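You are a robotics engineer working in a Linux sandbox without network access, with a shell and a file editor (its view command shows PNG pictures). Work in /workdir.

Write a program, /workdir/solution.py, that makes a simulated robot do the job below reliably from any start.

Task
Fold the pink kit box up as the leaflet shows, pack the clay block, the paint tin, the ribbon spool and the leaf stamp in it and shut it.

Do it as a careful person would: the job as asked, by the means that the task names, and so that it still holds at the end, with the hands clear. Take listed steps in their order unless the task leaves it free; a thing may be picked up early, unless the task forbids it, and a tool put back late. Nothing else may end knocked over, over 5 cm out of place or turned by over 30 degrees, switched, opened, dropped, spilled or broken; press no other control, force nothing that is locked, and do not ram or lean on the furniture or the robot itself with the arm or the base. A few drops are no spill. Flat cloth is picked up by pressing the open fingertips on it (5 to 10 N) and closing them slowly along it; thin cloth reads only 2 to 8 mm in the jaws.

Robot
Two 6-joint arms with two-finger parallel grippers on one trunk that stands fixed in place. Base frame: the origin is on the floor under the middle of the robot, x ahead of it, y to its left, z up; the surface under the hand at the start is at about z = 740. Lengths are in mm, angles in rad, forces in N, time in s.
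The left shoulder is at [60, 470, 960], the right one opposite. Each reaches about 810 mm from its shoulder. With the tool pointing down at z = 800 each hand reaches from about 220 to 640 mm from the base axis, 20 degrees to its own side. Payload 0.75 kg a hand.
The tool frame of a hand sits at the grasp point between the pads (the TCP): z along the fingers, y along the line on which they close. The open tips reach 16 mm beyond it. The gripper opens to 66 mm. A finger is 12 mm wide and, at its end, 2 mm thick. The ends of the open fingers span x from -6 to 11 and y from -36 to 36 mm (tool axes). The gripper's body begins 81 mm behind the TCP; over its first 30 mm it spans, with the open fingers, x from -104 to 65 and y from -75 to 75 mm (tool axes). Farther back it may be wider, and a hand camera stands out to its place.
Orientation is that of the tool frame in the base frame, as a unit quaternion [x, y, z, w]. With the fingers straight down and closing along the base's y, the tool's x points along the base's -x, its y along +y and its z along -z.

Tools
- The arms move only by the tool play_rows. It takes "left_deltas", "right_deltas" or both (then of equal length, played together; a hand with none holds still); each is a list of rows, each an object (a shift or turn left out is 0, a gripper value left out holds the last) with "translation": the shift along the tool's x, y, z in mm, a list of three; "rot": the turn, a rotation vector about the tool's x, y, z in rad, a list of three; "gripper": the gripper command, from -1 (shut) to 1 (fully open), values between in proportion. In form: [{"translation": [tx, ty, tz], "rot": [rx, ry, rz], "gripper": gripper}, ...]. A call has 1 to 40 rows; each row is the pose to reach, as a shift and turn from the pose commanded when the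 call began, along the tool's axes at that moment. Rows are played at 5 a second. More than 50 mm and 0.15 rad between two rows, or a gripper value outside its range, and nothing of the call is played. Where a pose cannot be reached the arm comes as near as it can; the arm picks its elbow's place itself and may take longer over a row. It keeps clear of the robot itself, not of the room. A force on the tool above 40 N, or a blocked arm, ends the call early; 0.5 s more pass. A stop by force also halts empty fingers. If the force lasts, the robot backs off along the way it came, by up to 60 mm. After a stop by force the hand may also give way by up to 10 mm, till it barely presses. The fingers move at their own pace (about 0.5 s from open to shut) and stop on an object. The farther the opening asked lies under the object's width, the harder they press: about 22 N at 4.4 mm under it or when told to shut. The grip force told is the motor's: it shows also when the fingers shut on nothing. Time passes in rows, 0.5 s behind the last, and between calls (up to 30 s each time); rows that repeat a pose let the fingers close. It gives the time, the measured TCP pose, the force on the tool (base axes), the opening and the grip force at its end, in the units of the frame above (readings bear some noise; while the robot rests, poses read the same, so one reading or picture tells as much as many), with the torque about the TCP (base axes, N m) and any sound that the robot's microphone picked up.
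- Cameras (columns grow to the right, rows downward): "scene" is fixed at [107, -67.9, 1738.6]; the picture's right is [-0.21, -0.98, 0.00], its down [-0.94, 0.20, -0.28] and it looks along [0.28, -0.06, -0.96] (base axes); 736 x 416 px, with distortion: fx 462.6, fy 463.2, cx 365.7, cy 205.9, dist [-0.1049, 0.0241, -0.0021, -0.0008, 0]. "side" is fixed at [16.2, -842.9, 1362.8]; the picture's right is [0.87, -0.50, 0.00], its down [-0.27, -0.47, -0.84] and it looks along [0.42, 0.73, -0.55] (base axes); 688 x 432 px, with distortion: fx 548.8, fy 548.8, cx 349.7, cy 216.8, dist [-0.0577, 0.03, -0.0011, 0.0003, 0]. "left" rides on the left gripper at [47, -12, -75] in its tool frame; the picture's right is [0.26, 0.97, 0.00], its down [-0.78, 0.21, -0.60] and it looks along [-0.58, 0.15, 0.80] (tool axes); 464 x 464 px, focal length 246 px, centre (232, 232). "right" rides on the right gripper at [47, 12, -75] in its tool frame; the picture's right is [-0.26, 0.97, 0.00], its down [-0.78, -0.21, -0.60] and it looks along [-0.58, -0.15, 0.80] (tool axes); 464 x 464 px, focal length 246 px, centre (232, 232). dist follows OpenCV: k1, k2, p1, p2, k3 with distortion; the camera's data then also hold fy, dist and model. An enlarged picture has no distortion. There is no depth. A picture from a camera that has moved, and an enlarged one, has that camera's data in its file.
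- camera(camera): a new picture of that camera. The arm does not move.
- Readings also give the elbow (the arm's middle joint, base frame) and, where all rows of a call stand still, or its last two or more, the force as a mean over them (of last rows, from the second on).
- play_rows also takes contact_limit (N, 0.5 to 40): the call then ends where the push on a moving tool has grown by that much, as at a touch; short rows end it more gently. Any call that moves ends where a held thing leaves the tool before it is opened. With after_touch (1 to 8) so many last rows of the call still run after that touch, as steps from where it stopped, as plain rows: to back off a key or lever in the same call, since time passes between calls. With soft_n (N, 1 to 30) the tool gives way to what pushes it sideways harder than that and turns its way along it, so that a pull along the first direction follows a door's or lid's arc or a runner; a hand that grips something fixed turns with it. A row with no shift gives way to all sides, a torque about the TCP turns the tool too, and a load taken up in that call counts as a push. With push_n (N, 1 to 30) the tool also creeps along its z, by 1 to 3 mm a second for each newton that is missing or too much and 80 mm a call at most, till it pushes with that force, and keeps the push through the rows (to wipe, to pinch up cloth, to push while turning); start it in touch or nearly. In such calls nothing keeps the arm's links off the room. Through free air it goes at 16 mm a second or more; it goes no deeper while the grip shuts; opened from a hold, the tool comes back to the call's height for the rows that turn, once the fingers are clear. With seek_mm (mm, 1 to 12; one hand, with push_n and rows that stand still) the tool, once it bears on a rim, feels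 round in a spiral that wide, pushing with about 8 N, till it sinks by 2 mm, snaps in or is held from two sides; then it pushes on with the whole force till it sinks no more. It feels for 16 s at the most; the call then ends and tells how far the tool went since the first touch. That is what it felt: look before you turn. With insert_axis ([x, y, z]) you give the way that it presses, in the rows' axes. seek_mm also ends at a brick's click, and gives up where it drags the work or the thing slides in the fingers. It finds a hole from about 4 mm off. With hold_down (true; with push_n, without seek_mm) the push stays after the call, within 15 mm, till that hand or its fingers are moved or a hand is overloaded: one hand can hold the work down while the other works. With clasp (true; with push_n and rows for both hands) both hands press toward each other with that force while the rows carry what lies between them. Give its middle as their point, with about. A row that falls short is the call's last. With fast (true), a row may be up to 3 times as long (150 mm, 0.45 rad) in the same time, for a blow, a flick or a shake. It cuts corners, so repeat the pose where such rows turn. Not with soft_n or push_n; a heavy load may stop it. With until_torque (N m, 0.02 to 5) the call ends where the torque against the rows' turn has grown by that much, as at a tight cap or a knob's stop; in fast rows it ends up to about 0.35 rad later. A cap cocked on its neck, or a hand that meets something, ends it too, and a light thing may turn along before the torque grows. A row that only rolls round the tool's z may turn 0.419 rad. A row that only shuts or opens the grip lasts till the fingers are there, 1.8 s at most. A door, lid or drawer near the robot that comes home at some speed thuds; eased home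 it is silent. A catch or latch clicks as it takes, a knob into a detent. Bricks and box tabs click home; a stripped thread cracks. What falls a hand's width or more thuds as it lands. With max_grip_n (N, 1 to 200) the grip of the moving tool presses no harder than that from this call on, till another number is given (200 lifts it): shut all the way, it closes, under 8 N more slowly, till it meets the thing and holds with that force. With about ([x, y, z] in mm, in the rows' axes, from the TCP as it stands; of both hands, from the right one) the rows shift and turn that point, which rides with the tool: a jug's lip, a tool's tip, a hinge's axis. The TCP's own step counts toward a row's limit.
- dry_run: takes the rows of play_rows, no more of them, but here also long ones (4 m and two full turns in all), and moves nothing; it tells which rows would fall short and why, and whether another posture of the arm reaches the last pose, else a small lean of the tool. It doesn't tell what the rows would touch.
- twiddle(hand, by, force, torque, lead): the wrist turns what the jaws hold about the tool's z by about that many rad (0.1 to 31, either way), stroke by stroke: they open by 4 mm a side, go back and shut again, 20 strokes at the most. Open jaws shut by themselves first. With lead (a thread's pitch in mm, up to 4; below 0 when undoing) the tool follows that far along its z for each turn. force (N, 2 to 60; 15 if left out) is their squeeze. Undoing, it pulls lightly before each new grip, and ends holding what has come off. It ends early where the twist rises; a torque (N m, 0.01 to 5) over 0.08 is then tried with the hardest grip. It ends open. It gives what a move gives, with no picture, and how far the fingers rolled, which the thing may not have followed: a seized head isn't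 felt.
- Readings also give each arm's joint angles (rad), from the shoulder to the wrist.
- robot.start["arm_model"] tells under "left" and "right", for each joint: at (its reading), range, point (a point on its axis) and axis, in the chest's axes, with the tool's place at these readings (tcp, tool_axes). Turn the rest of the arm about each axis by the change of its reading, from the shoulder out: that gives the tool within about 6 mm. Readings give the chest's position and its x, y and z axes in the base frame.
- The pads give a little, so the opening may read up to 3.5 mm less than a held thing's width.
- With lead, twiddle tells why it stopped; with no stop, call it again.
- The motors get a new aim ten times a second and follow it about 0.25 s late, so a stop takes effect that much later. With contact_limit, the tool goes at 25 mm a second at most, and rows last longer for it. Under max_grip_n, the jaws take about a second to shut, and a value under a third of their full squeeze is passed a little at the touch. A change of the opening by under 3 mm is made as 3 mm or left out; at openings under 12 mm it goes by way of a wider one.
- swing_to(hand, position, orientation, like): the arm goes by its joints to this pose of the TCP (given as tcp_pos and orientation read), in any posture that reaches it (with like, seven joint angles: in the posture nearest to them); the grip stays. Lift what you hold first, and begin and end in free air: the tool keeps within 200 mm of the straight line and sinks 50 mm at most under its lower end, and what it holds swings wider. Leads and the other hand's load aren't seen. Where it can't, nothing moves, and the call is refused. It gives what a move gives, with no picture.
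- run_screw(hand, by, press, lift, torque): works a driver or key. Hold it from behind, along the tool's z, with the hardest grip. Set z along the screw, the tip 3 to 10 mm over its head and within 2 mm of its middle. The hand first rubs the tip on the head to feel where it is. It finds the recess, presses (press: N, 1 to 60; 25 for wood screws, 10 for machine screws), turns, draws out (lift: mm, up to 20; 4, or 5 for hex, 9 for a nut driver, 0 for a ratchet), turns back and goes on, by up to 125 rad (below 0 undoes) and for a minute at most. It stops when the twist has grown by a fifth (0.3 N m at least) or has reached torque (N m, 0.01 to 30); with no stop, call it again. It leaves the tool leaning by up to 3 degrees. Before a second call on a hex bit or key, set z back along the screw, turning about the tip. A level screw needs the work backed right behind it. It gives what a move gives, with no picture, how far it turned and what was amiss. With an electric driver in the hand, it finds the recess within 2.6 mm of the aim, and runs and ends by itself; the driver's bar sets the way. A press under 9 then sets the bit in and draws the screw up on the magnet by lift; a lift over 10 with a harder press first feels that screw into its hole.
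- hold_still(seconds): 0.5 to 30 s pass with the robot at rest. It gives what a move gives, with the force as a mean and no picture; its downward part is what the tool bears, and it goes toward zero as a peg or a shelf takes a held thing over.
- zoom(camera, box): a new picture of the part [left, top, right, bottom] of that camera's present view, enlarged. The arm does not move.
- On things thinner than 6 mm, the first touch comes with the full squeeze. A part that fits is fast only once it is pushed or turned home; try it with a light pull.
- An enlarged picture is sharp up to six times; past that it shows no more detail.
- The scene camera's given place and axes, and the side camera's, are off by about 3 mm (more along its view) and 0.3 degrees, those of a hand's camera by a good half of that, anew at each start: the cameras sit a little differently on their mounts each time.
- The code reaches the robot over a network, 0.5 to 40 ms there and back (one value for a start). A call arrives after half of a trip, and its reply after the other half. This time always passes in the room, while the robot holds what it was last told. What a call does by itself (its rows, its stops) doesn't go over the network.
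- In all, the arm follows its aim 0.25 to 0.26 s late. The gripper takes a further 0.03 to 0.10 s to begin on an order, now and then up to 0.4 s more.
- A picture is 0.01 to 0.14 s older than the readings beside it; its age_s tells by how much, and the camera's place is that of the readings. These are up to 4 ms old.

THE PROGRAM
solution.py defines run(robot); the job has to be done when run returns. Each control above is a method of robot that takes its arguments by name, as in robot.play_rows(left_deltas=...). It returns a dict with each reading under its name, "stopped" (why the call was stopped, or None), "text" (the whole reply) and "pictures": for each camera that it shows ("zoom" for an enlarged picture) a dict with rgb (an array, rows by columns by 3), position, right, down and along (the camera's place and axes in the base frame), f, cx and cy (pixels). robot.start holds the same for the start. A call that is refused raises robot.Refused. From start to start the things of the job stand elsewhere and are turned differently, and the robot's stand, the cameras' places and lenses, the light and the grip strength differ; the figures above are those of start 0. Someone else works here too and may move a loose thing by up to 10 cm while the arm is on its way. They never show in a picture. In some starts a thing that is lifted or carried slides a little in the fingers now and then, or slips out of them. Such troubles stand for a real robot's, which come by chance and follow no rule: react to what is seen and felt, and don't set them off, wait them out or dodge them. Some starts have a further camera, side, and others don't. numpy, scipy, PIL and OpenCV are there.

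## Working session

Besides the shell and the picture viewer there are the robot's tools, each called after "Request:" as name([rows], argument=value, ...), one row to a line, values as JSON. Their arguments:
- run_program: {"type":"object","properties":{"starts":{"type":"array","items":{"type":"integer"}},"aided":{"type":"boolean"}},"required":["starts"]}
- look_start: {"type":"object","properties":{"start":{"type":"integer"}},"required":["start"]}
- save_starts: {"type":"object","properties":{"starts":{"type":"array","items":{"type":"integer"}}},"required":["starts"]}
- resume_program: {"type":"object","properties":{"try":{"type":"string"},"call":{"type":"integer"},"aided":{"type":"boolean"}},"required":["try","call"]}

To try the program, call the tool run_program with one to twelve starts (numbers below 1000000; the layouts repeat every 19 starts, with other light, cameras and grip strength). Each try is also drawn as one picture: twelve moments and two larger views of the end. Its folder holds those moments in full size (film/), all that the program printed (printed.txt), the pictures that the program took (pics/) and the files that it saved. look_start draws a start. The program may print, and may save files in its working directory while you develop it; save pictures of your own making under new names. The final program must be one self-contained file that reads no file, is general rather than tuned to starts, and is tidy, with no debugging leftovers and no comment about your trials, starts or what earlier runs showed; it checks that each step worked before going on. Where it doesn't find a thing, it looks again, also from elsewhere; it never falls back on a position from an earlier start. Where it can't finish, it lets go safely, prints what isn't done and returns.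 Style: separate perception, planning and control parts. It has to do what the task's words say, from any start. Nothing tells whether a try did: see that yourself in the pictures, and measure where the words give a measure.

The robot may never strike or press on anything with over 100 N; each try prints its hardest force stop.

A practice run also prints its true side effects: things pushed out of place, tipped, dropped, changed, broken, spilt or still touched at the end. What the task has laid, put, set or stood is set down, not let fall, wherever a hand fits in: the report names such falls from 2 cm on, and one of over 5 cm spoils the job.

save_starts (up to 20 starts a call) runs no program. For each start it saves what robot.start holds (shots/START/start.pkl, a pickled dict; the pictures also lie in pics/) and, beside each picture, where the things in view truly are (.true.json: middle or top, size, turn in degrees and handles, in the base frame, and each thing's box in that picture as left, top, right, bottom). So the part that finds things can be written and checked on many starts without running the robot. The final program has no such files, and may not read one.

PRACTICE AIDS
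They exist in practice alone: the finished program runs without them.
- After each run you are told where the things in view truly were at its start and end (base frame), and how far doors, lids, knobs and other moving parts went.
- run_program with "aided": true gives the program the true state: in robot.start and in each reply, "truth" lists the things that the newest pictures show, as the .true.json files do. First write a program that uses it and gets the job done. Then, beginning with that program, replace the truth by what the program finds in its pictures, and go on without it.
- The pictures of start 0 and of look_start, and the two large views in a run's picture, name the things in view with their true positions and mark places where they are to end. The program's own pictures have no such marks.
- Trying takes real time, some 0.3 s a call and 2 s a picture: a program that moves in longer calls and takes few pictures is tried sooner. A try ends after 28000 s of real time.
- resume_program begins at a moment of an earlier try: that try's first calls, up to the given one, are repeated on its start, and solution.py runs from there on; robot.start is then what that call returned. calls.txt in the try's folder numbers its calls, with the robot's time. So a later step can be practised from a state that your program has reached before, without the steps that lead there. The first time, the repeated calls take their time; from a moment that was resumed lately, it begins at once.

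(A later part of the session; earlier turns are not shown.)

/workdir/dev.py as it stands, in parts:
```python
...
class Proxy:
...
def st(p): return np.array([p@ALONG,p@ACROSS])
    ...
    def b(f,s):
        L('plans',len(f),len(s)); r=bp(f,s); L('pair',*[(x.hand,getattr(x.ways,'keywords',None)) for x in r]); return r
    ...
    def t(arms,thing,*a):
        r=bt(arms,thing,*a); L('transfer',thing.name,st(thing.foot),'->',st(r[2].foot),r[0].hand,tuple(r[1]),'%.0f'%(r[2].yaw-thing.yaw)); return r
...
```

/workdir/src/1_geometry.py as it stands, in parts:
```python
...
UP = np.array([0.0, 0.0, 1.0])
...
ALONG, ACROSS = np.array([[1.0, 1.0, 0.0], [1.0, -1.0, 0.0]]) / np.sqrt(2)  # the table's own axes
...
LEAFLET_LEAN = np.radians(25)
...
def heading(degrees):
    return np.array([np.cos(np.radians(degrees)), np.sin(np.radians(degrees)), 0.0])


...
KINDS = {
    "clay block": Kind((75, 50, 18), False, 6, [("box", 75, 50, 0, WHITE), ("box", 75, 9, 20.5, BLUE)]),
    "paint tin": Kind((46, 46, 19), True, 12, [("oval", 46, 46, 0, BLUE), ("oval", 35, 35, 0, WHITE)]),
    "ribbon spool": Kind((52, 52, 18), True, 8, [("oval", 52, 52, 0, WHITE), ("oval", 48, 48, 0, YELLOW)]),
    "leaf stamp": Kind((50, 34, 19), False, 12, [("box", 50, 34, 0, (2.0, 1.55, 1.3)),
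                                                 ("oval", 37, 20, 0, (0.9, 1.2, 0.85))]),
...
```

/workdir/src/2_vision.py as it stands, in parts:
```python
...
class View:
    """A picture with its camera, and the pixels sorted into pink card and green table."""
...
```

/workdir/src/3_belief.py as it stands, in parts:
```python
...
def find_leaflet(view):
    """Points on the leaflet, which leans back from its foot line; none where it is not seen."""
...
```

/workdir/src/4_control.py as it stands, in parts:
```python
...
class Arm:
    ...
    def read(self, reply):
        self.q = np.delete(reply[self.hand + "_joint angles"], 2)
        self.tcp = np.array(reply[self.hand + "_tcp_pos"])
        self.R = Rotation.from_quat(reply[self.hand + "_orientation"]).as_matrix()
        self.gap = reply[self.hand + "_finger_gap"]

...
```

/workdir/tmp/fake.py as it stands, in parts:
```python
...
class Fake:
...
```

```bash
cd /workdir && sed -n 1,350p src/5_planning.py
```

```text
# ======================================================================== planning

HOME = {"left": Way(np.array([330.0, 290.0, 910.0]), tool_axes(heading(90)), OPEN),
        "right": Way(np.array([260.0, -380.0, 980.0]), tool_axes(heading(90)), OPEN)}
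FINGERS = 2 * len(FINGER_BALLS)
BEST_SCORE = 24

# One way of doing a step: ways(subject) gives the hand's path for the box or thing as last seen.
Stroke = namedtuple("Stroke", "hand ways cost")
Plan = namedtuple("Plan", "score stroke spheres")


class Room:
    """What a hand must keep clear of. Its fingers may come up to what is touchable."""

    def __init__(self, solid, touchable=NOTHING):
        far = [[0.0, 0.0, 0.0]]
        self.for_fingers = cKDTree(np.vstack([solid, far]))
        self.for_body = cKDTree(np.vstack([solid, touchable, far]))

    def headroom(self, tips):
        """How far a thing that is held at these points stays above what lies below it."""
        points = self.for_body.data
        below = np.where(cdist(tips[:, :2], points[:, :2]) < 42, points[:, 2], TABLE_Z)
        return np.min(tips[:, 2] - below.max(1)) - 14

    def clearance(self, centres, radii):
        """How far the spheres of some postures stay outside the margins, at the least."""
        fingers, body = centres[:, :FINGERS], centres[:, FINGERS:]
        chest = np.maximum(centres[..., 0] - CHEST, centres[..., 2] - 860)
        return min(np.min(np.minimum(chest - 15, WALL - 8 - centres @ ALONG) - radii),
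                   np.min(self.for_fingers.query(fingers)[0] - radii[:, :FINGERS]),
                   np.min(np.minimum(self.for_body.query(body)[0], body[..., 2] - TABLE_Z) - radii[:, FINGERS:]) - 6)


def standing(cloud):
    return cloud[cloud[:, 2] > TABLE_Z + 7]


def apart(one, other):
    """How far two arms' spheres stay outside their margin."""
    (a, a_radii), (b, b_radii) = one, other
    return np.min(cdist(a.reshape(-1, 3), b.reshape(-1, 3)) - a_radii.reshape(-1, 1) - b_radii.ravel()) - 15


def feasible(arms, strokes, subject, room):
    """The strokes that can be reached and keep clear, best first."""
    plans = []
    for stroke in strokes:
        ways = stroke.ways(subject)
        ways = ways[:-1:1 + len(ways) // 14] + ways[-1:]
        if not all(comfortable(inverse(stroke.hand, way.tip - way.R @ TIP, way.R)) for way in ways):
            continue
        try:
            rows = [Row(arms[stroke.hand].joints(way.tip, way.R), way.gap, NO_FORCE) for way in ways]
        except Trouble:
            continue
        q = np.array([row.q for row in rows])
        slack = min(np.min(q - JOINT_LOW), np.min(JOINT_HIGH - q))
        spheres = arms[stroke.hand].spheres(rows)
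        clearance = room.clearance(*spheres)
        if slack > 0 and clearance > 0:
            plans.append(Plan(min(clearance, 12) + 40 * min(slack, 0.3) - stroke.cost, stroke, spheres))
    return sorted(plans, key=lambda plan: -plan.score)


def best(plans):
    if not plans:
        raise NoRoom("no hand finds room for this step")
    return plans[0].stroke


def best_pair(firsts, seconds):
    """The best two plans, for different hands, that keep clear of each other."""
    pair, best_score = None, -np.inf
    for first, second in itertools.product(firsts[:30], seconds):
        if first.stroke.hand != second.stroke.hand and first.score + second.score + 15 > best_score:
            gap = apart(first.spheres, second.spheres)
            score = first.score + second.score + min(gap, 30) / 2
            if gap > 0 and score > best_score:
                pair, best_score = (first.stroke, second.stroke), score
    if pair is None:
        raise NoRoom("the two hands find no room for this step")
    return pair


def route(arm, goal, room, other, laden=False):
    """Rows that take a hand to a goal through free air, or None."""
    start, others = arm.goal._replace(push=NO_FORCE), other.spheres([other.aim])

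    def least(rows):
        spheres = arm.spheres(rows)
        lowest = np.min(spheres[0][..., 2] - spheres[1]) - TABLE_Z
        tips = spheres[0][:, [0, FINGERS // 2]].mean(1)
        return min(room.clearance(*spheres), apart(spheres, others), room.headroom(tips) if laden else lowest - 10)

    last = Row(arm.joints(goal.tip, goal.R), goal.gap, NO_FORCE)
    needed = min(5, least([arm.aim]) - 1, least([last]) - 1)
    home = arm.joints(HOME[arm.hand].tip, HOME[arm.hand].R)
    for stops, rise in itertools.product(([], [home]), (0, 15, 30, 50, 80, 120)):
        top = max(min(start.tip[2], goal.tip[2]) + rise, 0)
        try:
            up, down = (way._replace(tip=way.tip + max(top - way.tip[2], 0) * UP) for way in (start, goal))
            rows, descent = arm.line([up]), arm.line([goal], down)
            for q in stops + [arm.joints(down.tip, down.R)]:
                rows += arm.sweep(rows[-1].q, q, goal.gap)
        except Trouble:
            continue
        if least(rows + descent) >= needed:
            return rows + descent
    return None


# ---- strokes on the box. A crease that was bent by some angle springs back about half way.

HOLD_FORCE, EDGE_FORCE, PLANT_FORCE = 21.0, 14.0, 6.0
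LIFTED_REST, BACK_REST = 14, 24  # where the back wall comes to rest under the lid's weight, once lifted and once upright
LEANS = (0, 10, -10, 20, -20, 30, -30)


def spring_back(bent):
    return 0.53 * max(bent - 7, 0)


def crease_moment(length, bent):
    """What a crease takes on its first bending, in N mm. It gives way at about 20 degrees."""
    return length * np.interp(bent, (0, 20, 30, 60, 90, 130, 175), (0, 2.4, 2.25, 1.5, 1.25, 1.9, 2.7))


def swing(out, inward, degrees):
    return np.cos(np.radians(degrees)) * out + np.sin(np.radians(degrees)) * inward


def by_pad(pad, closing, R, gap, push=NO_FORCE, step=ROW_SHIFT):
    """The way that brings the tip of the finger behind `closing` to a point."""
    jaw = R[:, 1] * np.sign(R[:, 1] @ closing)
    return Way(pad + jaw * gap / 2, R, gap, push, step)


def press_ways(box, spot, closing, pitch, lean, flip):
    """Shut fingers come down on a spot of the flat card and press."""
    R = tool_axes(box.R @ heading(closing), pitch, lean, flip)
    tip = box.at(*spot, CARD + 6 * abs(R[2, 0]))
    return [Way(tip + 62 * UP, R, 0), Way(tip + 8 * UP, R, 0, step=20), Way(tip, R, 0, -HOLD_FORCE * UP, 5)]


def postures(ways, hands, cost=0.0, most=45, **fixed):
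    """All the ways of holding shut fingers for a stroke, tilted by no more than `most`."""
    tilts = ((0, 0), (15, 0), (30, 0), (0, 20), (0, -20), (25, 20), (25, -20), (40, 0), (36, 24), (36, -24))
    return [Stroke(hand, partial(ways, closing=closing, pitch=pitch, lean=lean, flip=flip, **fixed),
                   cost + pitch / 10 + abs(lean) / 6)
            for hand, closing, (pitch, lean), flip in itertools.product(hands, range(0, 360, 45), tilts, (1, -1))
            if np.hypot(pitch, lean) <= most]


def presses(hands, spots):
    """All the ways of pressing on one of the spots, which are (u, v, cost)."""
    return [stroke for *spot, cost in spots for stroke in postures(press_ways, hands, cost, spot=spot)]


def holding_spots(panel, lifted, us, vs):
    """Spots on a panel to hold it against a lift and a push at the point `lifted` beyond its edge.

    A spot costs the more, the easier the panel would tip up or turn about it.
    """
    edges = np.array([PANELS[panel].outline.min(0), PANELS[panel].outline.max(0)])
    beside = (edges[0] < lifted) & (lifted < edges[1])
    leverage = {spot: np.min(np.abs(edges - spot) / np.abs(edges - lifted)) for spot in itertools.product(us, vs)}
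    return [(*spot, 40 * max(0.35 - share, 0) + np.abs(np.subtract(spot, lifted)) @ beside / 6)
            for spot, share in leverage.items() if share > 0.2]


def raise_ways(box, name, size, last, along, lean, twist, flip, gap=26):
    """One finger gets under a flat panel and bends it over to the angle `last`.

    The fingertip stands on the table with one corner against the card's edge. It leans so that
    this corner lifts the edge, and turns so that its other corner goes under the card.
    size is the panel's width out of the hinge, the hinge's length, and the finger's lever.
    """
    (hinge, out, up), (width, length, lever) = box.crease(name), size
    hinge, angle = hinge + along * np.cross(up, out), box.angles[name]

    def way(radial, height, pitch, lean=0.0, yaw=0.0, push=NO_FORCE, step=6, gap=OPEN):
        R = turn(up, -yaw * twist) @ tool_axes(-out, pitch, lean, flip)
        pad = hinge + (radial + 6 * abs(R[:, 0] @ out)) * out + (height - CARD / 2 + 6 * abs(R[2, 0])) * up
        return by_pad(pad, -out, R, gap, push, step)

    if angle < 45:
        edge, planted = -EDGE_FORCE * out, -PLANT_FORCE * up
        ways = [way(width + 7, 66, 4, 0, 6), way(width + 7, 8, 4, 0, 6, step=20), way(width + 6, 0, 4, 0, 6, planted),
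                way(width, 0, 4, 0, 6, edge + planted, 3), way(width, 0, 4, 0, 6, edge + planted * 0.7)._replace(feel=(-out,))]
        ways += [way(width, 0, 4, lean * twist, 6, edge + planted * 0.7) for lean in (5, 10, 15)]
        ways += [way(width - pitch / 10, 0, pitch, 15 * twist, yaw, edge * 0.9 + planted * 0.7)
                 for pitch, yaw in ((7, -1), (12, -8), (18, -8), (24, -8), (30, -8))]
        radius = min(width, 88)
        for bent in steps(4, 32 if width < 60 else 44, 4):
            radial, height = width - radius + radius * np.cos(np.radians(bent)), radius * np.sin(np.radians(bent))
            lift = max(crease_moment(length, bent * radius / width) - 11 * height, 0) / radial
            ways.append(way(radial - 3.5, height - 4, 30, 15 * twist, -8, lift * up - 11 * out))
        ways[-1] = ways[-1]._replace(folds={name: np.degrees(np.arctan2(height, radial))})
    else:
        ways = [way(width + 6, 66, 4, lean), way(width + 6, 24, 22, lean, step=20)]
    first = 40
    for bent in np.r_[first, steps(first, last, 8)]:
        point = swing(out, up, bent) * (lever + np.interp(bent, (first, 62), (4, 0))) + swing(out, up, bent - 90) * CARD / 2
        push = swing(out, up, max(bent, 62) + 90) * crease_moment(length, bent) / lever
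        settled = np.interp(bent, (first, 75), (0, 1)) if angle < 45 else 1
        ways.append(way(point @ out, point @ up + CARD / 2, np.interp(bent, (first, 90), (30, 12)),
                        15 * twist + settled * (lean - 15 * twist), -8 * (1 - settled), push,
                        gap=np.interp(bent, (first, 90, 135, 160), (OPEN, gap, gap, 0))))
    ways[-1] = ways[-1]._replace(firm=(unit(push),))
    for bent in steps(last, min(spring_back(last) - 15, 50), 22):
        point = swing(out, up, bent) * lever
        ways.append(way(point @ out + 2, point @ up + 3, 10, lean, step=20, gap=max(gap, 40)))
    clear = max(width * np.cos(np.radians(spring_back(last))) + 10, point @ out + 2)
    return ways + [way(clear, 30, 4, lean, step=20), way(clear, width + 18, 4, lean, step=25)]


def ear_ways(box, name, last, along, lean, flip):
    """The fingers take an ear from above, `along` from its hinge, and turn it in to the angle `last`."""
    hinge, out, inward = box.crease(name)
    rise = np.cross(out, inward) * np.sign(np.cross(out, inward) @ UP)

    def way(bent, gap, lift=0.0, step=8):
        y = flip * swing(out, inward, bent + 90)
        z = swing(-rise, swing(out, inward, bent), lean)
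        return Way(hinge + along * swing(out, inward, bent) + (lift - 9) * rise, np.column_stack([np.cross(y, z), y, z]),
                   gap, step=step)

    first, rest = box.angles[name], spring_back(last)
    return ([way(first, 28, 55), way(first, 28, step=15), way(first, 0), way(first, 0)]
            + [way(bent, 0) for bent in np.r_[steps(first, last, 7), last, steps(last, rest, 14)]]
            + [way(rest, 26), way(rest, 26), way(rest, 26, 55, 20)])


def flank(R, direction, depth):
    """How far shut fingers stand out from their tips in a level direction, up to `depth` above the tips."""
    length = depth / -R[2, 2]
    x, y = np.abs(direction @ R[:, :2])
    return max(6 * x + 2 * y, (6 + length / 4) * x + (2 + length * 0.37) * y - length * direction @ R[:, 2])


def tuck_ways(box, name, closing, pitch, lean, flip):
    """Shut fingers push an ear round till it lies flat against the inside of its wall."""
    hinge, out, inward = box.crease(name)
    R = tool_axes(box.R @ heading(closing), pitch, lean, flip)

    def way(bent, force=0.0, rise=0.0, step=9):
        normal = swing(out, inward, bent + 90)
        tip = hinge + 31 * swing(out, inward, bent) - (flank(R, normal, 14) + CARD / 2) * normal + (8 + rise) * UP
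        return Way(tip, R, 0, force * normal, step)

    first = -18
    flat = way(178, 9)._replace(firm=(inward,))
    return ([way(first, rise=42), way(first, step=15)] + [way(bent, 3) for bent in steps(first, 170, 12)]
            + [flat, flat] + [way(bent, step=15) for bent in steps(178, 66, 20)] + [way(66, rise=42, step=20)])


def astride(inner, outer, lean, flip):
    """The way that has one fingertip at each of two points."""
    span = inner - outer
    pitch = np.degrees(np.arcsin(unit(span)[2]))
    return Way((inner + outer) / 2, tool_axes(unit(span * [1, 1, 0]), pitch, lean, flip), np.linalg.norm(span))


def prop_ways(box, along, lean, flip):
    """One finger presses on the base while the other stands the right-hand wall upright."""
    def way(height, gap, pitch, push=NO_FORCE, step=5):
        R = tool_axes(box.v, pitch, lean, flip)
        return by_pad(box.at(along, -52, CARD + height + 6 * abs(R[2, 0])), -box.v, R, gap, push, step)

    pressing = -HOLD_FORCE * UP
    return ([way(62, OPEN, -3), way(8, OPEN, -3, step=20), way(0, OPEN, -3, pressing)]
            + [way(0, gap, pitch, pressing) for gap, pitch in zip(steps(OPEN, 40.5, 4.3), steps(-3, -10, 1.2))])


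def roll_ways(box, along, lean, flip):
    """One finger rolls the front wall's top over the ears.

    The other first stands the left-hand wall upright, then goes round the corner and backs the front wall.
    """
    def touch(front, top, inner, lever):
        """The finger's place (u, z) on the inner wall, and the direction in which it pushes there."""
        out, up = np.eye(2)
        normal = swing(out, up, front + top + inner + 90)
        point = [91.5, CARD / 2] + 48.5 * swing(out, up, front) + 7 * swing(out, up, front + top)
        return point + lever * swing(out, up, front + top + inner) - (3 + 4 * abs(normal[0]) * (inner < 26)) * normal, normal

    def way(bends, v, span, tilt, force):
        (u, z), normal = touch(*bends)
        push = force * (normal[0] * box.u * (bends[2] < 26) + normal[1] * UP)
        pad = box.at(u, v, z)
        return astride(pad, pad + box.R @ span, tilt, flip)._replace(push=push, step=7, firm=EVERY_WAY)

    def at_side(bends, v, outer_v, tilt, force):
        u, z = touch(*bends)[0]
        return way(bends, v, [np.clip(74 - u, -24, 10), outer_v - v, np.clip(38 - z, -44, -16)], tilt, force)

    top, inner = (max(box.angles[name], 4) for name in ("top", "inner"))
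    front = box.angles["front"]
    ways = [at_side((bent, top, inner, 28), 71, 114, along, 3) for bent in np.r_[front, steps(front, 84, 10)]]
    beside = ways[0]._replace(tip=ways[0].tip + 14 * unit(box.u - UP), push=NO_FORCE, firm=(), step=20)
    ways = [beside._replace(tip=beside.tip + 45 * UP + 25 * box.u), beside._replace(tip=beside.tip + 25 * box.u), beside] + ways
    ways += [at_side((84, top, inner, 28), v, v + 43, along, 3) for v in steps(71, 44, 9)]
    ways += [at_side((91, bent, 12, np.interp(bent, (40, 92), (28, 34))), 44, 87, np.interp(bent, (20, 90), (along, -10)), 9)
             for bent in np.r_[12, steps(12, 92, 14)]]
    ways += [way((91, 94, 24, 36), 44, [64 * np.cos(angle), 64 * np.sin(angle), -15], np.interp(angle, (0, 1.3), (lean, -10)), 9)
             for angle in np.radians(np.linspace(75, 0, 6))]
    for bent in (26, 36):
        reach = 93 - touch(90, 94, bent, 37)[0][0]
        ways.append(way((90, 94, bent, 37), 44, [reach, 0, -0.25 * reach], lean, 10))

    def squeeze(u, z, gap, pitch, force):
        return Way(box.at(u, 44, z), tool_axes(-box.u, pitch, lean, flip), gap, -force * UP, 4)

    ways += [squeeze(76, z, 37, pitch, 12)._replace(firm=EVERY_WAY) for z, pitch in ((20, 8), (15, 4), (11, 2), (8, 0))]
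    return ways + [squeeze(80, 8, 28, 0, 6), squeeze(84, 8, 18, 0, 3), squeeze(87, 8, 8, 0, 0)] + [squeeze(88, 8, 0, 0, 0)] * 3


def seat_ways(box, along, lean, flip, u=87.0):
    """Shut fingers press on top of the rolled wall, which drives its tabs into their slots."""
    R, top = tool_axes(box.v, lean, 0, flip), box.at(u, along, 52)
    return [Way(top + 24 * UP, R, 0), Way(top + 7 * UP, R, 0, step=9, firm=(box.u,)), Way(top, R, 0, -10 * UP, 4),
            Way(top, R, 0, -22 * UP), Way(top, R, 0, -22 * UP), Way(top, R, 0), Way(top + 24 * UP, R, 0, step=12)]


def wall_grip_ways(box, along, lean, flip):
    """The fingers take the rolled front wall from above."""
    R, tip = tool_axes(box.u, 0, lean, flip), box.at(88, along, 28)
    return [Way(tip + 50 * UP, R, 34), Way(tip, R, 34, step=15), Way(tip, R, 0), Way(tip, R, 0)]


def lid_lift_ways(box, along, lean, flip, last):
    """The fingers take the right-hand wing and lift the lid by it, which bends the back wall to `last`."""
    def way(bent, gap, rise=0.0, step=14):
        R, t = box.bent({"back": bent}).frames()["lid"]
        pivot = R @ (np.array([along, -82.5, CARD / 2]) + 28 * swing(-np.eye(3)[1], UP, box.angles["wing-"])) + t
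        axes = turn(box.v, lean * bent / last) @ tool_axes(box.v, 0, 0, flip)
        return Way(pivot + (8 - rise) * axes[:, 2], axes, gap, step=step)

    first = box.angles["back"]
    return ([way(first, 30, 50), way(first, 30), way(first, 0), way(first, 0)]
            + [way(bent, 0) for bent in np.r_[steps(first, last, 6), last, steps(last, LIFTED_REST, 12)]]
            + [way(LIFTED_REST, 30)] * 2 + [way(LIFTED_REST, 30, 55, 20)])


def on_lid(box, back, lid, along, lean, flip, closing, force=4.0):
    """Shut fingers push the lid's end from outside: their flank on its edge while it is low, then their tips on its face."""
    slope = back + lid
```

```bash
cd /workdir && sed -n 351,700p src/5_planning.py
```

```text
    R, t = box.bent({"back": back, "lid": lid}).frames()["lid"]
    tilt = np.interp(slope, (20, 90, 135, 180), (16, 24, 24, 20))
    axes = turn(box.v, -tilt) @ turn(box.u, lean) @ tool_axes(box.R @ heading(closing), 0, 0, flip)
    touching = max(slope, 90 - tilt + (14 if closing else 20))
    inward, outward = swing(box.u, -UP, touching), swing(box.u, -UP, touching + 90)
    tip = R @ [-314, along, 0] + t + np.interp(slope, (20, 60), (34, 25)) * inward
    return Way(tip + np.abs(outward @ axes[:, :2]) @ [6, 2] * outward, axes, 0, -force * outward, 14)


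def lid_ways(box, last, **hand):
    """Shut fingers push the lid from behind: the back wall rises, and then the lid bends over to `last`."""
    back, lid = box.angles["back"], box.angles["lid"]
    bends = [(bent, np.interp(bent, (back, 90), (lid, lid + 10))) for bent in np.r_[back, steps(back, 90, 8)]]
    ways = [on_lid(box, *bend, **hand) for bend in bends + [(90, bent) for bent in steps(lid + 10, last, 6)]]
    behind = ways[0]._replace(tip=ways[0].tip - 22 * unit(ways[0].push), push=NO_FORCE, step=20)
    return [behind._replace(tip=behind.tip + np.interp(back + lid, (30, 110), (80, 15)) * UP), behind] + ways


def back_ways(box, **hand):
    """The back wall is pushed upright by the lid, and let down again."""
    *up, upright = lid_ways(box, 12, **hand)
    down = [on_lid(box, bent, 0, force=0, **hand) for bent in steps(90, BACK_REST - 4, 10)]
    behind = down[-1]._replace(tip=down[-1].tip - 15 * box.u)
    return (up + [upright._replace(folds={"back": 90, "lid": 10})] + down
            + [behind, behind._replace(tip=behind.tip + 80 * UP, step=20)])


def shut_ways(box, **hand):
    """The lid is bent over till its flap is in the box, which is a firm way.

    Then it is pressed down, and forward to keep the back wall upright.
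    """
    *ways, entered = lid_ways(box, 80, **hand)
    shut = on_lid(box, 90, 90, force=0, **hand)
    presses = [shut._replace(push=force * (0.7 * box.u - UP)) for force in (5, 5, 5, 8, 8, 8, 8, 12, 12, 12)]
    return (ways + [entered._replace(firm=(UP,))] + [on_lid(box, 90, bent, **hand) for bent in (84, 88)] + presses
            + [shut._replace(tip=shut.tip - back * shut.R[:, 2], step=step) for back, step in ((0, 9), (20, 7), (60, 25))])


def shoehorn_ways(box, along, lean, flip):
    """Shut fingers press on the front wall's top, slanted so that the flap slides down them into the box.

    In the last three ways they step forward to make room for the lid.
    """
    R = turn(box.v, 40) @ turn(box.u, lean) @ tool_axes(box.v, 0, 0, flip)
    tip, aside = box.at(84, along, 55), box.at(93, along, 55)
    return [Way(tip + 30 * UP, R, 0), Way(tip + 7 * UP, R, 0, step=9, firm=(box.u,)), Way(tip, R, 0, -16 * UP, 4),
            Way(tip, R, 0), Way(aside + 8 * UP, R, 0), Way(aside, R, 0, -20 * UP)]


def vantages(hand, points, facing):
    """Places from which a hand's camera looks down on one of the points, turned about that far."""
    def ways(_, point, R):
        return [Way(point + 120 * UP + 45 * unit(R[:, 0] * [1, 1, 0]), R, OPEN)]

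    return [Stroke(hand, partial(ways, point=point, R=tool_axes(heading(90 + facing + closing), pitch, lean)),
                   (abs(pitch) + abs(lean - 10) + abs(closing)) / 8)
            for point, closing, pitch, lean in itertools.product(points, (-15, 0, 15), (0, 20, -20), (0, 20, -20))]


def towing(stroke, goal):
    """A stroke that goes on, with its last hold, till the box is at the goal."""
    def ways(box):
        return stroke.ways(box) + [stroke.ways(between(box, goal, part))[-1] for part in (0.5, 1)]

    return stroke._replace(ways=ways)


def variants(ways, alongs, leans=LEANS, hands=HANDS, **fixed):
    """All the ways of making a stroke, the later places along the hinge costing more."""
    return [Stroke(hand, partial(ways, along=along, lean=lean, flip=flip, **fixed), abs(lean) / 4 + rank)
            for hand, (rank, along), lean, flip in itertools.product(hands, enumerate(alongs), leans, (1, -1))]


def raisings(name, alongs, **fixed):
    return [stroke for twist in (1, -1)
            for stroke in variants(raise_ways, alongs, (0, 15 * twist), name=name, twist=twist, **fixed)]


# ---- two hands on the box

# What two hands are to do together: one of the strokes, which takes the folds through the stages,
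# and one of the holds. With `close`, the holding fingers may touch standing card.
Work = namedtuple("Work", "strokes holds stages close", defaults=(False,))


def pair_up(arms, work, box, obstacles):
    """The best stroke and hold for some work."""
    clouds = [box.bent(stage).cloud() for stage in [{}] + work.stages]
    upright = standing(np.vstack(clouds))
    if np.any((upright[:, 0] < CHEST + 2) & (upright[:, 2] > TABLE_Z + 20)):
        raise NoRoom("the card would meet the robot's chest")
    still = clouds[0][np.linalg.norm(clouds[-1] - clouds[0], axis=1) < 15]
    workers = feasible(arms, work.strokes, box, Room(obstacles, still))
    hands = {OTHER[plan.stroke.hand] for plan in workers[:30]}
    room = Room(obstacles, upright) if work.close else Room(np.vstack([obstacles, upright]))
    return best_pair(workers, feasible(arms, [hold for hold in work.holds if hold.hand in hands], box, room))


def side_work(mark):
    name, sign = "side" + mark, SIGN[mark]
    u = 40 if sign > 0 else 0
    spots = holding_spots("base", (u, 134 * sign), (-40, 0, 40), (-10 * sign, -25 * sign, -38 * sign))
    return Work(raisings(name, (-u * sign,), size=(48, 177, 38), last=130), presses(HANDS, spots), [{name: 65}])


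def front_ear_work(mark):
    name, sign = "front ear" + mark, SIGN[mark]
    spots = [(u, -sign * v, 0) for u in (0, -30, -60) for v in (20, 50)]
    return Work(variants(ear_ways, (40,), LEANS[:5], name=name, last=138), presses(HANDS, spots), [{name: 70}])


def front_work():
    spots = holding_spots("base", (140, 0), (-35, -15, 5, 25), (-40, 0, 40))
    return Work(raisings("front", (0,), size=(101.5, 173, 38), last=92, gap=OPEN), presses(HANDS, spots), [{"front": 44}])


def roll_work():
    return Work(variants(roll_ways, (-35, -28, -42), (0, 10), ["left"]),
                variants(prop_ways, (-15, -30, -45), LEANS[:5], ["right"]), [TRAY], close=True)


def back_ear_work(mark):
    name, sign = "back ear" + mark, SIGN[mark]
    spots = [(u, -sign * v, 0) for u in (40, 10, -170, -200) for v in (20, 50)]
    return Work(postures(tuck_ways, HANDS, most=30, name=name), presses(HANDS, spots), [{name: 92}])


def wing_work(mark):
    name, sign = "wing" + mark, SIGN[mark]
    spots = holding_spots("lid", (-205, 124 * sign), (-185, -205, -225), (0, -12 * sign, -26 * sign))
    return Work(raisings(name, (-21 * sign,), size=(41.3, 160, 31), last=170), presses(HANDS, spots), [{name: 88}])


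def flap_work():
    spots = [(u, v, abs(v + 20) / 8) for u in (-190, -210, -230) for v in (-40, -20, 0, 20)]
    return Work(raisings("flap", (30, 0), size=(40, 160, 30), last=172), presses(HANDS, spots), [{"flap": 88}])


def lid_work(strokes, last):
    spots = [(u, v, 0) for u in (20, 40) for v in (20, 40)]
    return Work(strokes, presses(["left"], spots), [{"back": bent} for bent in steps(0, last, 20)])


def lid_pushes(ways):
    return [stroke for closing in (0, 90) for stroke in variants(ways, (0, -25, 25), LEANS, ["right"], closing=closing)]


def shut_work():
    return Work(lid_pushes(shut_ways), variants(shoehorn_ways, (30, 0, 50), LEANS[:5], ["left"]),
                [{"back": 90, "lid": 70}], close=True)


# ---- where the box lies for the work

TRAY = {"side+": 89, "side-": 89, "front ear+": 90, "front ear-": 90, "front": 90, "top": 86, "inner": 93}
WALLS_UP = {"side+": 64, "side-": 64, "front ear+": 70, "front ear-": 70}

# A place: the box as it arrives there, and the spots (u, v) beside it that the fingers need.
Place = namedtuple("Place", "box spots")
PLACES = SIDES_PLACE, FRONT_PLACE, BACK_PLACE, PACK_PLACE = (
    Place(box_on_table(192, 333, 45), [(0, -152), (40, 152)]),
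    Place(box_on_table(224, 284, 45, WALLS_UP), [(212, 0)]),
    Place(box_on_table(398, 317, 45, TRAY), [(-205, -142), (-205, 142)]),
    Place(box_on_table(282, 295, 60, TRAY | {"back ear+": 92, "back ear-": 92, "wing+": 88, "wing-": 88, "flap": 88}), []))
NUDGES = ((0, 0, 0), (10, -10, 0), (-10, 10, 0), (0, 0, 5), (0, 0, -5), (-12, -8, 0), (12, 8, 0))
SLIDE_SPOTS = {"left": [("front", 120, 60), ("base", 70, 70), ("base", 45, 35), ("inner", 160, 40)],
               "right": [("side-", -30, -100), ("side-", 30, -100), ("base", -50, -40), ("back", -110, -30)]}


def around(place, box):
    """The box at a place, and then a little off it."""
    return [box.moved(*(place.box.origin + along * ALONG + across * ACROSS)[:2], place.box.yaw + twist)
            for along, across, twist in NUDGES]


def lies_at(box, goal, shift, twist):
    return np.linalg.norm(goal.origin - box.origin) < shift and abs(twist_to(box, goal)) < twist


def swept_by(box, goal, place):
    """The points that the box and the fingers pass over on the way to a goal at a place, and from there on."""
    later = [p for p in itertools.dropwhile(lambda p: p is not place, PLACES)]
    stops = [box, goal] + [p.box for p in later[1:]]
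    clouds = [between(start.bent(end.angles), end, part).cloud()
              for start, end in zip(stops, stops[1:]) for part in np.linspace(0, 1, 6)]
    return np.vstack(clouds + [stop.at(*spot) for stop, p in zip(stops[1:], later) for spot in p.spots])


def plan_place(arms, work, place, box, obstacles):
    """Where at a place the box is to lie so that there is room for some work."""
    for goal in around(place, box):
        with contextlib.suppress(NoRoom):
            pair_up(arms, work, goal, obstacles)
            return goal
    raise NoRoom("the box finds no place with room for this step")


def dragged(paths):
    """The paths of two pressing hands, kept in step and drawing along their way."""
    shifts = {hand: ways[-1].tip - ways[0].tip for hand, ways in paths.items()}
    lengths = {hand: max(np.linalg.norm(shift), 5) for hand, shift in shifts.items()}
    count = max(lengths.values()) // 12 + 2
    return {hand: [way._replace(push=way.push + 0.35 * HOLD_FORCE * shifts[hand] / lengths[hand],
                                step=lengths[hand] / count + 0.01) for way in ways] for hand, ways in paths.items()}


def plan_slide(arms, box, goal, room):
    """Strokes with which both hands press on the flat card and slide it to a goal."""
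    flat = [name for name, (R, _) in box.frames().items() if R[2, 2] > 0.997]
    spots = {hand: [(u, v, rank) for rank, (panel, u, v) in enumerate(SLIDE_SPOTS[hand]) if panel in flat] for hand in HANDS}
    return best_pair(*(feasible(arms, [towing(press, goal) for press in presses([hand], spots[hand])], box, room)
                       for hand in HANDS))


# ---- strokes on the things

HOVER, TAKING_SLACK, LEAVING_SLACK, SWEEP_MARGIN = 72.0, 22.0, 9.0, 9.0
Grip = namedtuple("Grip", "closing pitch lean flip")  # closing counts from the thing's length


def grip_width(thing, grip):
    return thing.kind.size[0 if grip.closing % 180 == 0 else 1]


def grip_ways(thing, grip, slack, rise):
    """Down around a thing, with the fingers `slack` wider than it."""
    R = tool_axes(heading(thing.yaw + grip.closing), *grip[1:])
    gap = min(OPEN, grip_width(thing, grip) + slack)
    tip = thing.foot + (4 + 6 * abs(R[2, 0]) + gap / 2 * abs(R[2, 1])) * UP
    return [Way(tip + rise * UP, R, gap), Way(tip + 24 * UP, R, gap, step=20), Way(tip, R, gap, step=8)]


def putting_ways(thing, grip):
    """Down with a thing till it stands."""
    *above, down = (way._replace(gap=0) for way in grip_ways(thing, grip, 0, 40 if thing.foot[2] == TABLE_Z else HOVER))
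    return above + [down, down._replace(push=-2 * UP)]


def leaving_ways(thing, grip):
    high, low, down = grip_ways(thing, grip, LEAVING_SLACK, HOVER)
    return [down] * 3 + [low._replace(step=10), high]


def grips(thing):
    closings = range(0, 360, 30) if thing.kind.round else (90, 270) if thing.kind.size[0] > 56 else range(0, 360, 90)
    pitches = (0,) if thing.kind.round else (0, 8, -8)
    return [Grip(closing, pitch, lean, 1)
            for closing, pitch, lean in itertools.product(closings, pitches, LEANS + (38, -38))]


def grip_cost(thing, grip):
    return abs(grip.lean) / 4 + abs(grip.pitch) + (grip_width(thing, grip) > min(thing.kind.size[:2])) * 3


def best_transfer(arms, thing, targets, room):
    """A stroke that takes the thing, its grip, and the target where the same grip sets it down.

    targets are pairs of the thing as it is to lie and the cost of that.
    """
    def stroke(hand, grip, slack, cost):
        return Stroke(hand, partial(grip_ways, grip=grip, slack=slack, rise=HOVER), cost)

    takes = feasible(arms, [stroke(hand, grip, TAKING_SLACK, grip_cost(thing, grip))
                            for hand in HANDS for grip in grips(thing)], thing, room)
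    choice, best_score = None, -np.inf
    for take in takes[:12]:
        grip = take.stroke.ways.keywords["grip"]
        for target, cost in sorted(targets, key=lambda pair: pair[1]):
            cost += abs((target.yaw - thing.yaw + 180) % 360 - 180) / 60
            if take.score + BEST_SCORE - cost > best_score + 1:
                for put in feasible(arms, [stroke(take.stroke.hand, grip, LEAVING_SLACK, cost)], target, room):
                    if take.score + put.score > best_score:
                        choice, best_score = (take.stroke, grip, target), take.score + put.score
    if choice is None:
        raise NoRoom(f"no hand can take the {thing.name} to its place")
    return choice


def plan_transfer(arms, thing, targets, box, others):
    """Like best_transfer, but by way of a stop that both hands reach where no hand can go straight there."""
    room = Room(np.vstack([others, standing(box.cloud())]))
    try:
        return best_transfer(arms, thing, targets, room)
    except NoRoom:
        for stop in stops(thing, box, others)[:12]:
            with contextlib.suppress(NoRoom):
                first = best_transfer(arms, thing, turned(stop, 0), room)
                best_transfer(arms, first[2], targets, room)
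                return first
        raise


def turned(thing, cost):
    return [(thing._replace(yaw=thing.yaw + twist), cost) for twist in range(-180, 180, 30)]


def table_spots(spacing):
    return [on_table(along, across) for along in np.arange(-40, WALL - 55, spacing)
            for across in np.arange(TABLE_EDGE + 40, 640, spacing)]


def gaps_to(points, spots):
    return cKDTree(np.vstack([points, [[0, 0, 0]]])[:, :2]).query(np.array(spots)[:, :2])[0]


def parking_spots(thing, swept, others):
    """Places on the table, within reach, that are clear of what the box will sweep and of other things."""
    spots = table_spots(12)
    rooms = np.minimum(gaps_to(swept, spots) - SWEEP_MARGIN - 7, gaps_to(others, spots) - 12) - thing.radius
    reaches = cdist(spots, list(SHOULDER.values())).min(1)
    costs = cdist(spots, [thing.foot])[:, 0] / 25 - np.minimum(rooms, 20) / 4 + np.maximum(reaches - 620, 0) / 10
    return [target for spot, room, reach, cost in zip(spots, rooms, reaches, costs)
            if room > 0 and reach < 730 and spot[0] > CHEST + 100
            for target in turned(thing._replace(foot=spot), cost)]


def stops(thing, box, others):
    """Places on the bare table or the middle of the flat card, those nearest to both shoulders first."""
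    spots, card = table_spots(28), box.cloud()
    clear = gaps_to(np.vstack([others, standing(card)]), spots) > thing.radius + 25
    bare = gaps_to(card, spots) > thing.radius + 10
    on_card = np.abs(box.local(np.array(spots))[:, :2] - [40, 0]).max(1) < 55
    spots = [np.r_[spot[:2], box.floor(spot)] for spot, good in zip(spots, clear & (bare | on_card)) if good and spot[0] > CHEST + 100]
    return [thing._replace(foot=spot) for spot in sorted(spots, key=lambda spot: cdist([spot], list(SHOULDER.values())).max())]


def packing_spots(thing, box, others):
    """Places in the quarters of the tray that are still free."""
    targets = []
    for u, v, du, dv in itertools.product((-42, 28), (-38, 38), (0, -7, 7), (0, -6, 6)):
        for twist in range(0, 360, 30 if thing.kind.size[0] < 56 else 90):
            target = thing._replace(foot=box.at(u + du, v + dv, CARD), yaw=box.yaw + twist)
            room = min(box.room_left(target), gaps_to(others, target.cloud()).min() - 4)
            if room > 4:
                targets.append((target, np.hypot(du, dv) / 6 - min(room, 12) / 2))
    return targets
```

```bash
cd /workdir && cat > tmp/leaf.py <<'EOF'
import sys,os,json; sys.path.insert(0,'/workdir/tmp'); os.chdir('/tmp')
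from fake import Fake
exec(open('/workdir/dev.py').read())
out={}
for i in range(19):
    f=Fake(i); T={t['name']:t for t in f.start['truth']}
    p=f.start['pictures']['scene']; v=View(p); seen=find_leaflet(v); l=T.get('leaflet')
    if l:
        back=heading(l['yaw']+90); back*=np.sign(back@ACROSS); side=np.cross(UP,back); rise=np.cos(LEAFLET_LEAN)*UP+np.sin(LEAFLET_LEAN)*back
        c=np.array(l['centre']); out[i]=np.array([c+a*side+b*rise for a in range(-210,211,12) for b in range(-147,148,12)])
    else: out[i]=seen
    foot=out[i][out[i][:,2]<745]; b=T['pink kit box']; sf=seen[seen[:,2]<745]
    print(i,'T' if l else 'V',*([st(foot[0]).round(),st(foot[-1]).round()] if len(foot) else ['none']),'seen',*([st(sf[0]).round(),st(sf[-1]).round()] if len(sf) else ['none']),'box',st(np.array(b['centre'])).round(),round(b['yaw']-90)%360,*[n[:4]+str(st(np.array(T[n]['centre'])).round()) if n in T else n+'?' for n in KINDS])
pickle.dump(out,open('/workdir/tmp/leaflets.pkl','wb'))
EOF
python3 tmp/leaf.py; cat tmp/fake.py
```

```text
0 T [-67. 653.] [348. 587.] seen [353. 561.] [-75. 621.] box [107. 327.] 35 clay[370. 235.] pain[412. 328.] ribb[273. 512.] leaf[360. 476.]
1 V [177. 576.] [-254.  554.] seen [177. 576.] [-254.  554.] box [143. 277.] 59 clay[394. 224.] pain[362. 359.] ribb[209. 503.] leaf[327. 507.]
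2 T [-221.  594.] [195. 653.] seen [180. 666.] [-251.  640.] box [124. 272.] 50 clay[399. 290.] pain[350. 401.] ribb[120. 483.] leaf[338. 509.]
3 V [ 81. 603.] [-351.  592.] seen [ 81. 603.] [-351.  592.] box [ 99. 296.] 64 clay[358. 252.] pain[431. 315.] ribb[285. 469.] leaf[382. 402.]
4 T [-205.  596.] [215. 589.] seen [ 16. 570.] [-416.  566.] box [ 93. 308.] 40 clay[439. 291.] pain[337. 351.] ribb[276. 470.] leaf[379. 505.]
5 T [-205.  645.] [211. 594.] seen [212. 553.] [-216.  606.] box [139. 330.] 50 clay[425. 269.] pain[429. 354.] ribb[234. 507.] leaf[348. 496.]
6 T [-185.  590.] [232. 641.] seen [239. 605.] [-176.  486.] box [147. 279.] 35 clay[385. 212.] pain[403. 314.] ribb[144. 471.] leaf[366. 513.]
7 T [-64. 619.] [355. 589.] seen [355. 541.] [-69. 620.] box [120. 284.] 28 clay[344. 216.] pain[356. 371.] ribb[303. 500.] leaf[400. 483.]
8 T [-231.  576.] [188. 605.] seen [203. 578.] [-227.  544.] box [110. 325.] 25 clay[390. 279.] pain[386. 453.] ribb[288. 602.] leaf[372. 557.]
9 T [-258.  529.] [157. 594.] seen [170. 570.] [-257.  502.] box [163. 292.] 49 clay[390. 253.] pain[419. 397.] ribb[232. 547.] leaf[365. 499.]
10 T [-269.  561.] [151. 539.] seen [ 43. 516.] [-388.  531.] box [ 88. 360.] 34 clay[379. 232.] pain[407. 350.] ribb[235. 510.] leaf[308. 535.]
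11 T [-45. 632.] [373. 596.] seen [377. 568.] [-53. 609.] box [ 71. 402.] 65 clay[418. 296.] pain[301. 300.] ribb[235. 510.] leaf[315. 474.]
12 V [ 58. 472.] [-373.  460.] seen [ 58. 472.] [-373.  460.] box [125. 296.] 48 clay[381. 258.] pain[443. 380.] ribb[244. 534.] leaf[327. 526.]
13 T [-249.  546.] [162. 633.] seen [144. 653.] [-275.  544.] box [133. 324.] 26 clay[366. 267.] pain[397. 367.] ribb[234. 588.] leaf[378. 467.]
14 V [ 45. 522.] [-386.  491.] seen [ 45. 522.] [-386.  491.] box [144. 330.] 64 clay[359. 238.] pain[411. 398.] ribb[290. 542.] leaf[368. 491.]
15 T [-118.  612.] [302. 605.] seen [309. 572.] [-122.  595.] box [ 85. 337.] 40 clay[383. 258.] pain[340. 395.] ribb[268. 501.] leaf[344. 508.]
16 T [-135.  585.] [284. 614.] seen [296. 581.] [-135.  555.] box [ 74. 363.] 41 clay[402. 287.] pain[315. 242.] ribb[350. 535.] leaf[377. 414.]
17 T [-255.  547.] [165. 540.] seen [ 72. 729.] [-360.  737.] box [123. 338.] 52 clay[353. 243.] pain[416. 378.] ribb[299. 528.] leaf[349. 457.]
18 T [-244.  509.] [162. 617.] seen [189. 584.] [-228.  473.] box [124. 291.] 37 clay[380. 205.] pain[426. 335.] ribb[235. 561.] leaf[354. 479.]
"""kinematic stand-in for the robot: catches coding slips before a real try"""
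import sys,pickle,json,glob,runpy,numpy as np
from scipy.spatial.transform import Rotation as Rot
G={}; exec(open('/workdir/src/1_geometry.py').read(),G)
class Fake:
    class Refused(Exception): pass
    def __init__(s,i):
        s.start=pickle.load(open(f'/workdir/shots/{i}/start.pkl','rb')); T={}
        for f in glob.glob(f'/workdir/shots/{i}/pics/*.true.json'):
            for t in json.load(open(f))['things']: T[t['name']]=t
        s.start['truth']=list(T.values()); s.t=0; s.calls=0
        s.cmd={h:(np.array(s.start[h+'_tcp_pos']),Rot.from_quat(s.start[h+'_orientation']).as_matrix()) for h in('left','right')}; s.gap={'left':66,'right':66}
    def reply(s):
        r=dict(stopped=None,text='',time=s.t,truth=s.start['truth']); s.calls+=1
        for h,(P,R) in s.cmd.items():
            q=G['inverse'](h,P,R); q=q-np.array([0,-.025,-.006,0,0,0]); p=G['forward'](h,q)
            r.update({h+'_tcp_pos':p.tcp,h+'_orientation':Rot.from_matrix(p.R).as_quat(),h+'_joint angles':np.insert(q,2,0),h+'_finger_gap':s.gap[h],h+'_wrist_force':[0,0,0]})
        return r
    def play_rows(s,**k):
        for h in('left','right'):
            rows=k.get(h+'_deltas')
            if not rows: continue
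            assert len(rows)<=40; P0,R0=prev=s.cmd[h]; n=len(rows)
            for r in rows:
                P=P0+R0@r['translation']; R=R0@Rot.from_rotvec(r['rot']).as_matrix()
                assert np.linalg.norm(P-prev[0])<50 and Rot.from_matrix(prev[1].T@R).magnitude()<.15,'step'
                prev=(P,R); s.gap[h]=(r['gripper']+1)*33 if 'max_grip_n' not in k else 48
            s.cmd[h]=prev
        s.t+=n*.2+.5; return s.reply()
    def swing_to(s,hand,position,orientation,like): s.cmd[hand]=(np.array(position),Rot.from_quat(orientation).as_matrix()); s.t+=1; return s.reply()
    def hold_still(s,seconds): return s.reply()
    def camera(s,camera): return dict(pictures={camera:s.start['pictures'][camera]},truth=s.start['truth'])
    def zoom(s,camera,box): return dict(pictures={'zoom':s.start['pictures'][camera]},truth=s.start['truth'])
if __name__=='__main__':
    import os; os.chdir('/tmp'); f=Fake(int(sys.argv[1])); runpy.run_path('/workdir/solution.py')['run'](f); print('time',f.t,'calls',f.calls)
```

```bash
cd /workdir && cat src/2_vision.py
```

```text
# ====================================================================== perception


class View:
    """A picture with its camera, and the pixels sorted into pink card and green table."""

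    def __init__(self, picture):
        self.rgb = picture["rgb"]
        self.origin = np.array(picture["position"], float)
        self.axes = np.column_stack([picture["right"], picture["down"], picture["along"]])
        self.focal = np.array([picture["f"], picture.get("fy") or picture["f"]])
        self.centre = np.array([picture["cx"], picture["cy"]])
        self.dist = np.zeros(5) if picture.get("dist") is None else np.array(picture["dist"], float)
        self.smooth = cv2.GaussianBlur(self.rgb.astype(np.float32), (0, 0), 0.9)
        red, green, blue = np.moveaxis(np.log(self.smooth + 3), 2, 0)
        magenta, bright = red + blue - 2 * green, self.smooth.max(2)
        self.pink = (magenta > 0.17) & (red - green > 0.2) & (bright > 50)
        self.green = (magenta < -0.14) & (red - green < 0.06) & (blue - green < -0.05) & (bright > 30)

    def shifted(self, pivot, error):
        """The same picture with its camera moved by an error: a shift, and a turn about the pivot."""
        view, R = copy.copy(self), spin(error[3:])
        view.origin, view.axes = pivot + error[:3] + R @ (self.origin - pivot), R @ self.axes
        return view

    def project(self, points):
        d = (np.asarray(points) - self.origin) @ self.axes
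        xy = d[..., :2] / np.maximum(d[..., 2:], 1.0)
        if self.dist.any():
            k1, k2, p1, p2, k3 = self.dist
            x, y = xy[..., 0], xy[..., 1]
            r2 = np.minimum(x * x + y * y, 1.2)
            g = 1 + r2 * (k1 + r2 * (k2 + r2 * k3))
            xy = np.stack([x * g + 2 * p1 * x * y + p2 * (r2 + 2 * x * x),
                           y * g + p1 * (r2 + 2 * y * y) + 2 * p2 * x * y], -1)
        return self.centre + self.focal * xy

    def depth(self, points):
        return (np.asarray(points) - self.origin) @ self.axes[:, 2]

    def hit(self, pixels, z):
        """Where the rays through these pixels meet the level z."""
        xy = (np.asarray(pixels, float).reshape(-1, 2) - self.centre) / self.focal
        if self.dist.any():
            xy = cv2.undistortPoints(xy[:, None], np.eye(3), self.dist)[:, 0]
        rays = np.c_[xy, np.ones(len(xy))] @ self.axes.T
        return self.origin + rays * ((z - self.origin[2]) / np.minimum(rays[:, 2:], -1e-3))

    def sample(self, layer, points, outside=0):
        """The values of an image layer at points of the room."""
        pixel = np.floor(self.project(points)).astype(int)
        size = np.array(layer.shape[1::-1])
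        seen = np.all((pixel >= 0) & (pixel < size), -1) & (self.depth(points) > 10)
        pixel = np.clip(pixel, 0, size - 1)
        values = layer[pixel[..., 1], pixel[..., 0]]
        values[~seen] = outside
        return values

    def card_edges(self):
        """Pixels where pink card ends over the table, and the normals there."""
        red = self.smooth[..., 0] - self.smooth[..., 1]
        kernel = np.ones((7, 7), np.uint8)
        level = red - (cv2.dilate(red, kernel) + cv2.erode(red, kernel)) / 2
        near = ((ndimage.distance_transform_edt(~self.pink) < 2.5)
                & (ndimage.distance_transform_edt(~self.green) < 5))
        points = []
        for step in ((0, 1), (1, 0)):
            here = level[:level.shape[0] - step[0], :level.shape[1] - step[1]]
            there = level[step[0]:, step[1]:]
            crossing = (here * there < 0) & (np.abs(here - there) > 3) & near[step[0]:, step[1]:]
            part = here[crossing] / (here[crossing] - there[crossing])
            points.append(np.argwhere(crossing) + part[:, None] * step)
        points = np.vstack(points)
        index = tuple(np.round(points).astype(int).T)
        slope = np.stack([cv2.Sobel(red, -1, 1, 0, ksize=5)[index], cv2.Sobel(red, -1, 0, 1, ksize=5)[index]], 1)
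        return points[:, ::-1] + 0.5, -slope / (np.linalg.norm(slope, axis=1, keepdims=True) + 1e-6)


# ---- the box in a picture

def rim_samples(outline, spacing=2.0):
    """Points along a panel's outline, with the directions out of the panel."""
    following = np.roll(outline, -1, 0)
    sense = np.sign(np.sum(outline[:, 0] * following[:, 1] - outline[:, 1] * following[:, 0]))
    points, normals = [], []
    for a, b in zip(outline, following):
        count = max(1, int(np.linalg.norm(b - a) / spacing))
        points += [a + (b - a) * (i + 0.5) / count for i in range(count)]
        normals += [sense * unit([b[1] - a[1], a[0] - b[0]])] * count
    return np.c_[points, np.zeros(len(points))], np.c_[normals, np.zeros(len(points))]


RIMS = {name: rim_samples(panel.outline) for name, panel in PANELS.items()}
SLOTS = [np.array([(83, 29.5 * s), (87.5, 29.5 * s), (87.5, 66 * s), (83, 66 * s)]) for s in (1, -1)]


def shown_faces(view, box):
    """For each panel: its frame, and the height in the card of the face that the camera sees."""
    return {name: (R, t, CARD if (view.origin - t) @ R[:, 2] > CARD / 2 else 0.0)
            for name, (R, t) in box.frames().items()}


def silhouette(view, box):
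    mask = np.zeros(view.pink.shape, np.uint8)
    for name, (R, t, face) in shown_faces(view, box).items():
        points = (RIMS[name][0] + face * UP) @ R.T + t
        points = points[view.depth(points) > 15]
        if len(points) > 2:
            pixels = np.clip(view.project(points), -5000, 5000)
            cv2.fillPoly(mask, [np.round((pixels - 0.5) * 16).astype(np.int32)], 1, shift=4)
    return mask


def misfit(view, box):
    """How many pixels show table where this box would be, or card where it would not."""
    card = silhouette(view, box) > 0
    return np.sum(card & view.green) + np.sum(~card & view.pink)


def contour(view, box):
    """The rim points that make up the box's outline: {panel: (points, tangents)} on the flat blank."""
    mask, found = silhouette(view, box), {}
    size = np.array(mask.shape[::-1])
    for name, (R, t, face) in shown_faces(view, box).items():
        flat, normals = RIMS[name][0] + face * UP, RIMS[name][1]
        tangents = np.cross(UP, normals) * (1 if face else -1)
        points = flat @ R.T + t
        pixels, outward = edge_in_picture(view, points, tangents @ R.T)
        probe = np.floor(pixels + 2.5 * outward).astype(int)
        keep = np.all((probe > -40) & (probe < size + 40), 1) & (view.depth(points) > 30)
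        probe = np.clip(probe, 0, size - 1)
        keep &= mask[probe[:, 1], probe[:, 0]] == 0
        if keep.any():
            found[name] = (flat[keep], tangents[keep])
    return found


def edge_in_picture(view, points, tangents):
    pixels = view.project(points)
    along = view.project(points + 0.5 * tangents) - pixels
    along /= np.linalg.norm(along, axis=1, keepdims=True) + 1e-9
    return pixels, along[:, ::-1] * [-1, 1]


class Fit(namedtuple("Fit", "values information matched share surprise")):
    @property
    def good(self):
        return self.matched > 80 and self.share > 0.55 and self.surprise < 10


def fit_outline(view, place, prior, scales=(14, 9, 5, 3, 2, 1.2, 0.9, 0.9)):
    """Bring the box's outline onto the card's edges in the picture.

    place(values) gives the box and the camera's view for a vector of unknowns, which start
    at zero with the covariance `prior`. Gives the values, the information that the picture
    holds on them, the number of matched edge pixels, their share of all, and how many
    standard deviations the values lie from zero.
    """
    edges, edge_normals = view.card_edges()
    values, sigma = np.zeros(len(prior)), np.sqrt(np.diag(prior))
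    stiffness = np.linalg.inv(prior)

    def rim(values, outline):
        box, seen = place(values)
        frames = box.frames()
        return edge_in_picture(seen, np.vstack([p @ frames[n][0].T + frames[n][1] for n, (p, _) in outline.items()]),
                               np.vstack([d @ frames[n][0].T for n, (_, d) in outline.items()]))

    for scale in scales:
        box, seen = place(values)
        outline = contour(seen, box)
        if not outline or len(edges) < 20:
            return Fit(values * 0, stiffness * 0, 0, 0.0, 0.0)
        pixels, normals = rim(values, outline)
        slopes = np.stack([np.sum((rim(values + step, outline)[0] - pixels) * normals, 1) / step.sum()
                           for step in np.diag(sigma * 0.02)], 1)
        tree = cKDTree(np.c_[pixels, normals * (2 * scale + 3)])
        distance, nearest = tree.query(np.c_[edges, edge_normals * (2 * scale + 3)])
        offset, A = np.sum((edges - pixels[nearest]) * normals[nearest], 1), slopes[nearest]
        close, change = distance < 4 * scale + 4, np.zeros(len(values))
        for _ in range(4):
            miss = offset - A @ change
            weight = close / (1 + (miss / scale) ** 2) ** 2 / 12
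            information = A.T @ (A * weight[:, None])
            change = np.linalg.solve(information + stiffness, A.T @ (weight * offset) - stiffness @ values)
        values = values + change
    matched = int(np.sum(close & (np.abs(miss) < 1.3)))
    return Fit(values, information, matched, matched / len(edges), np.sqrt(values @ stiffness @ values))
```

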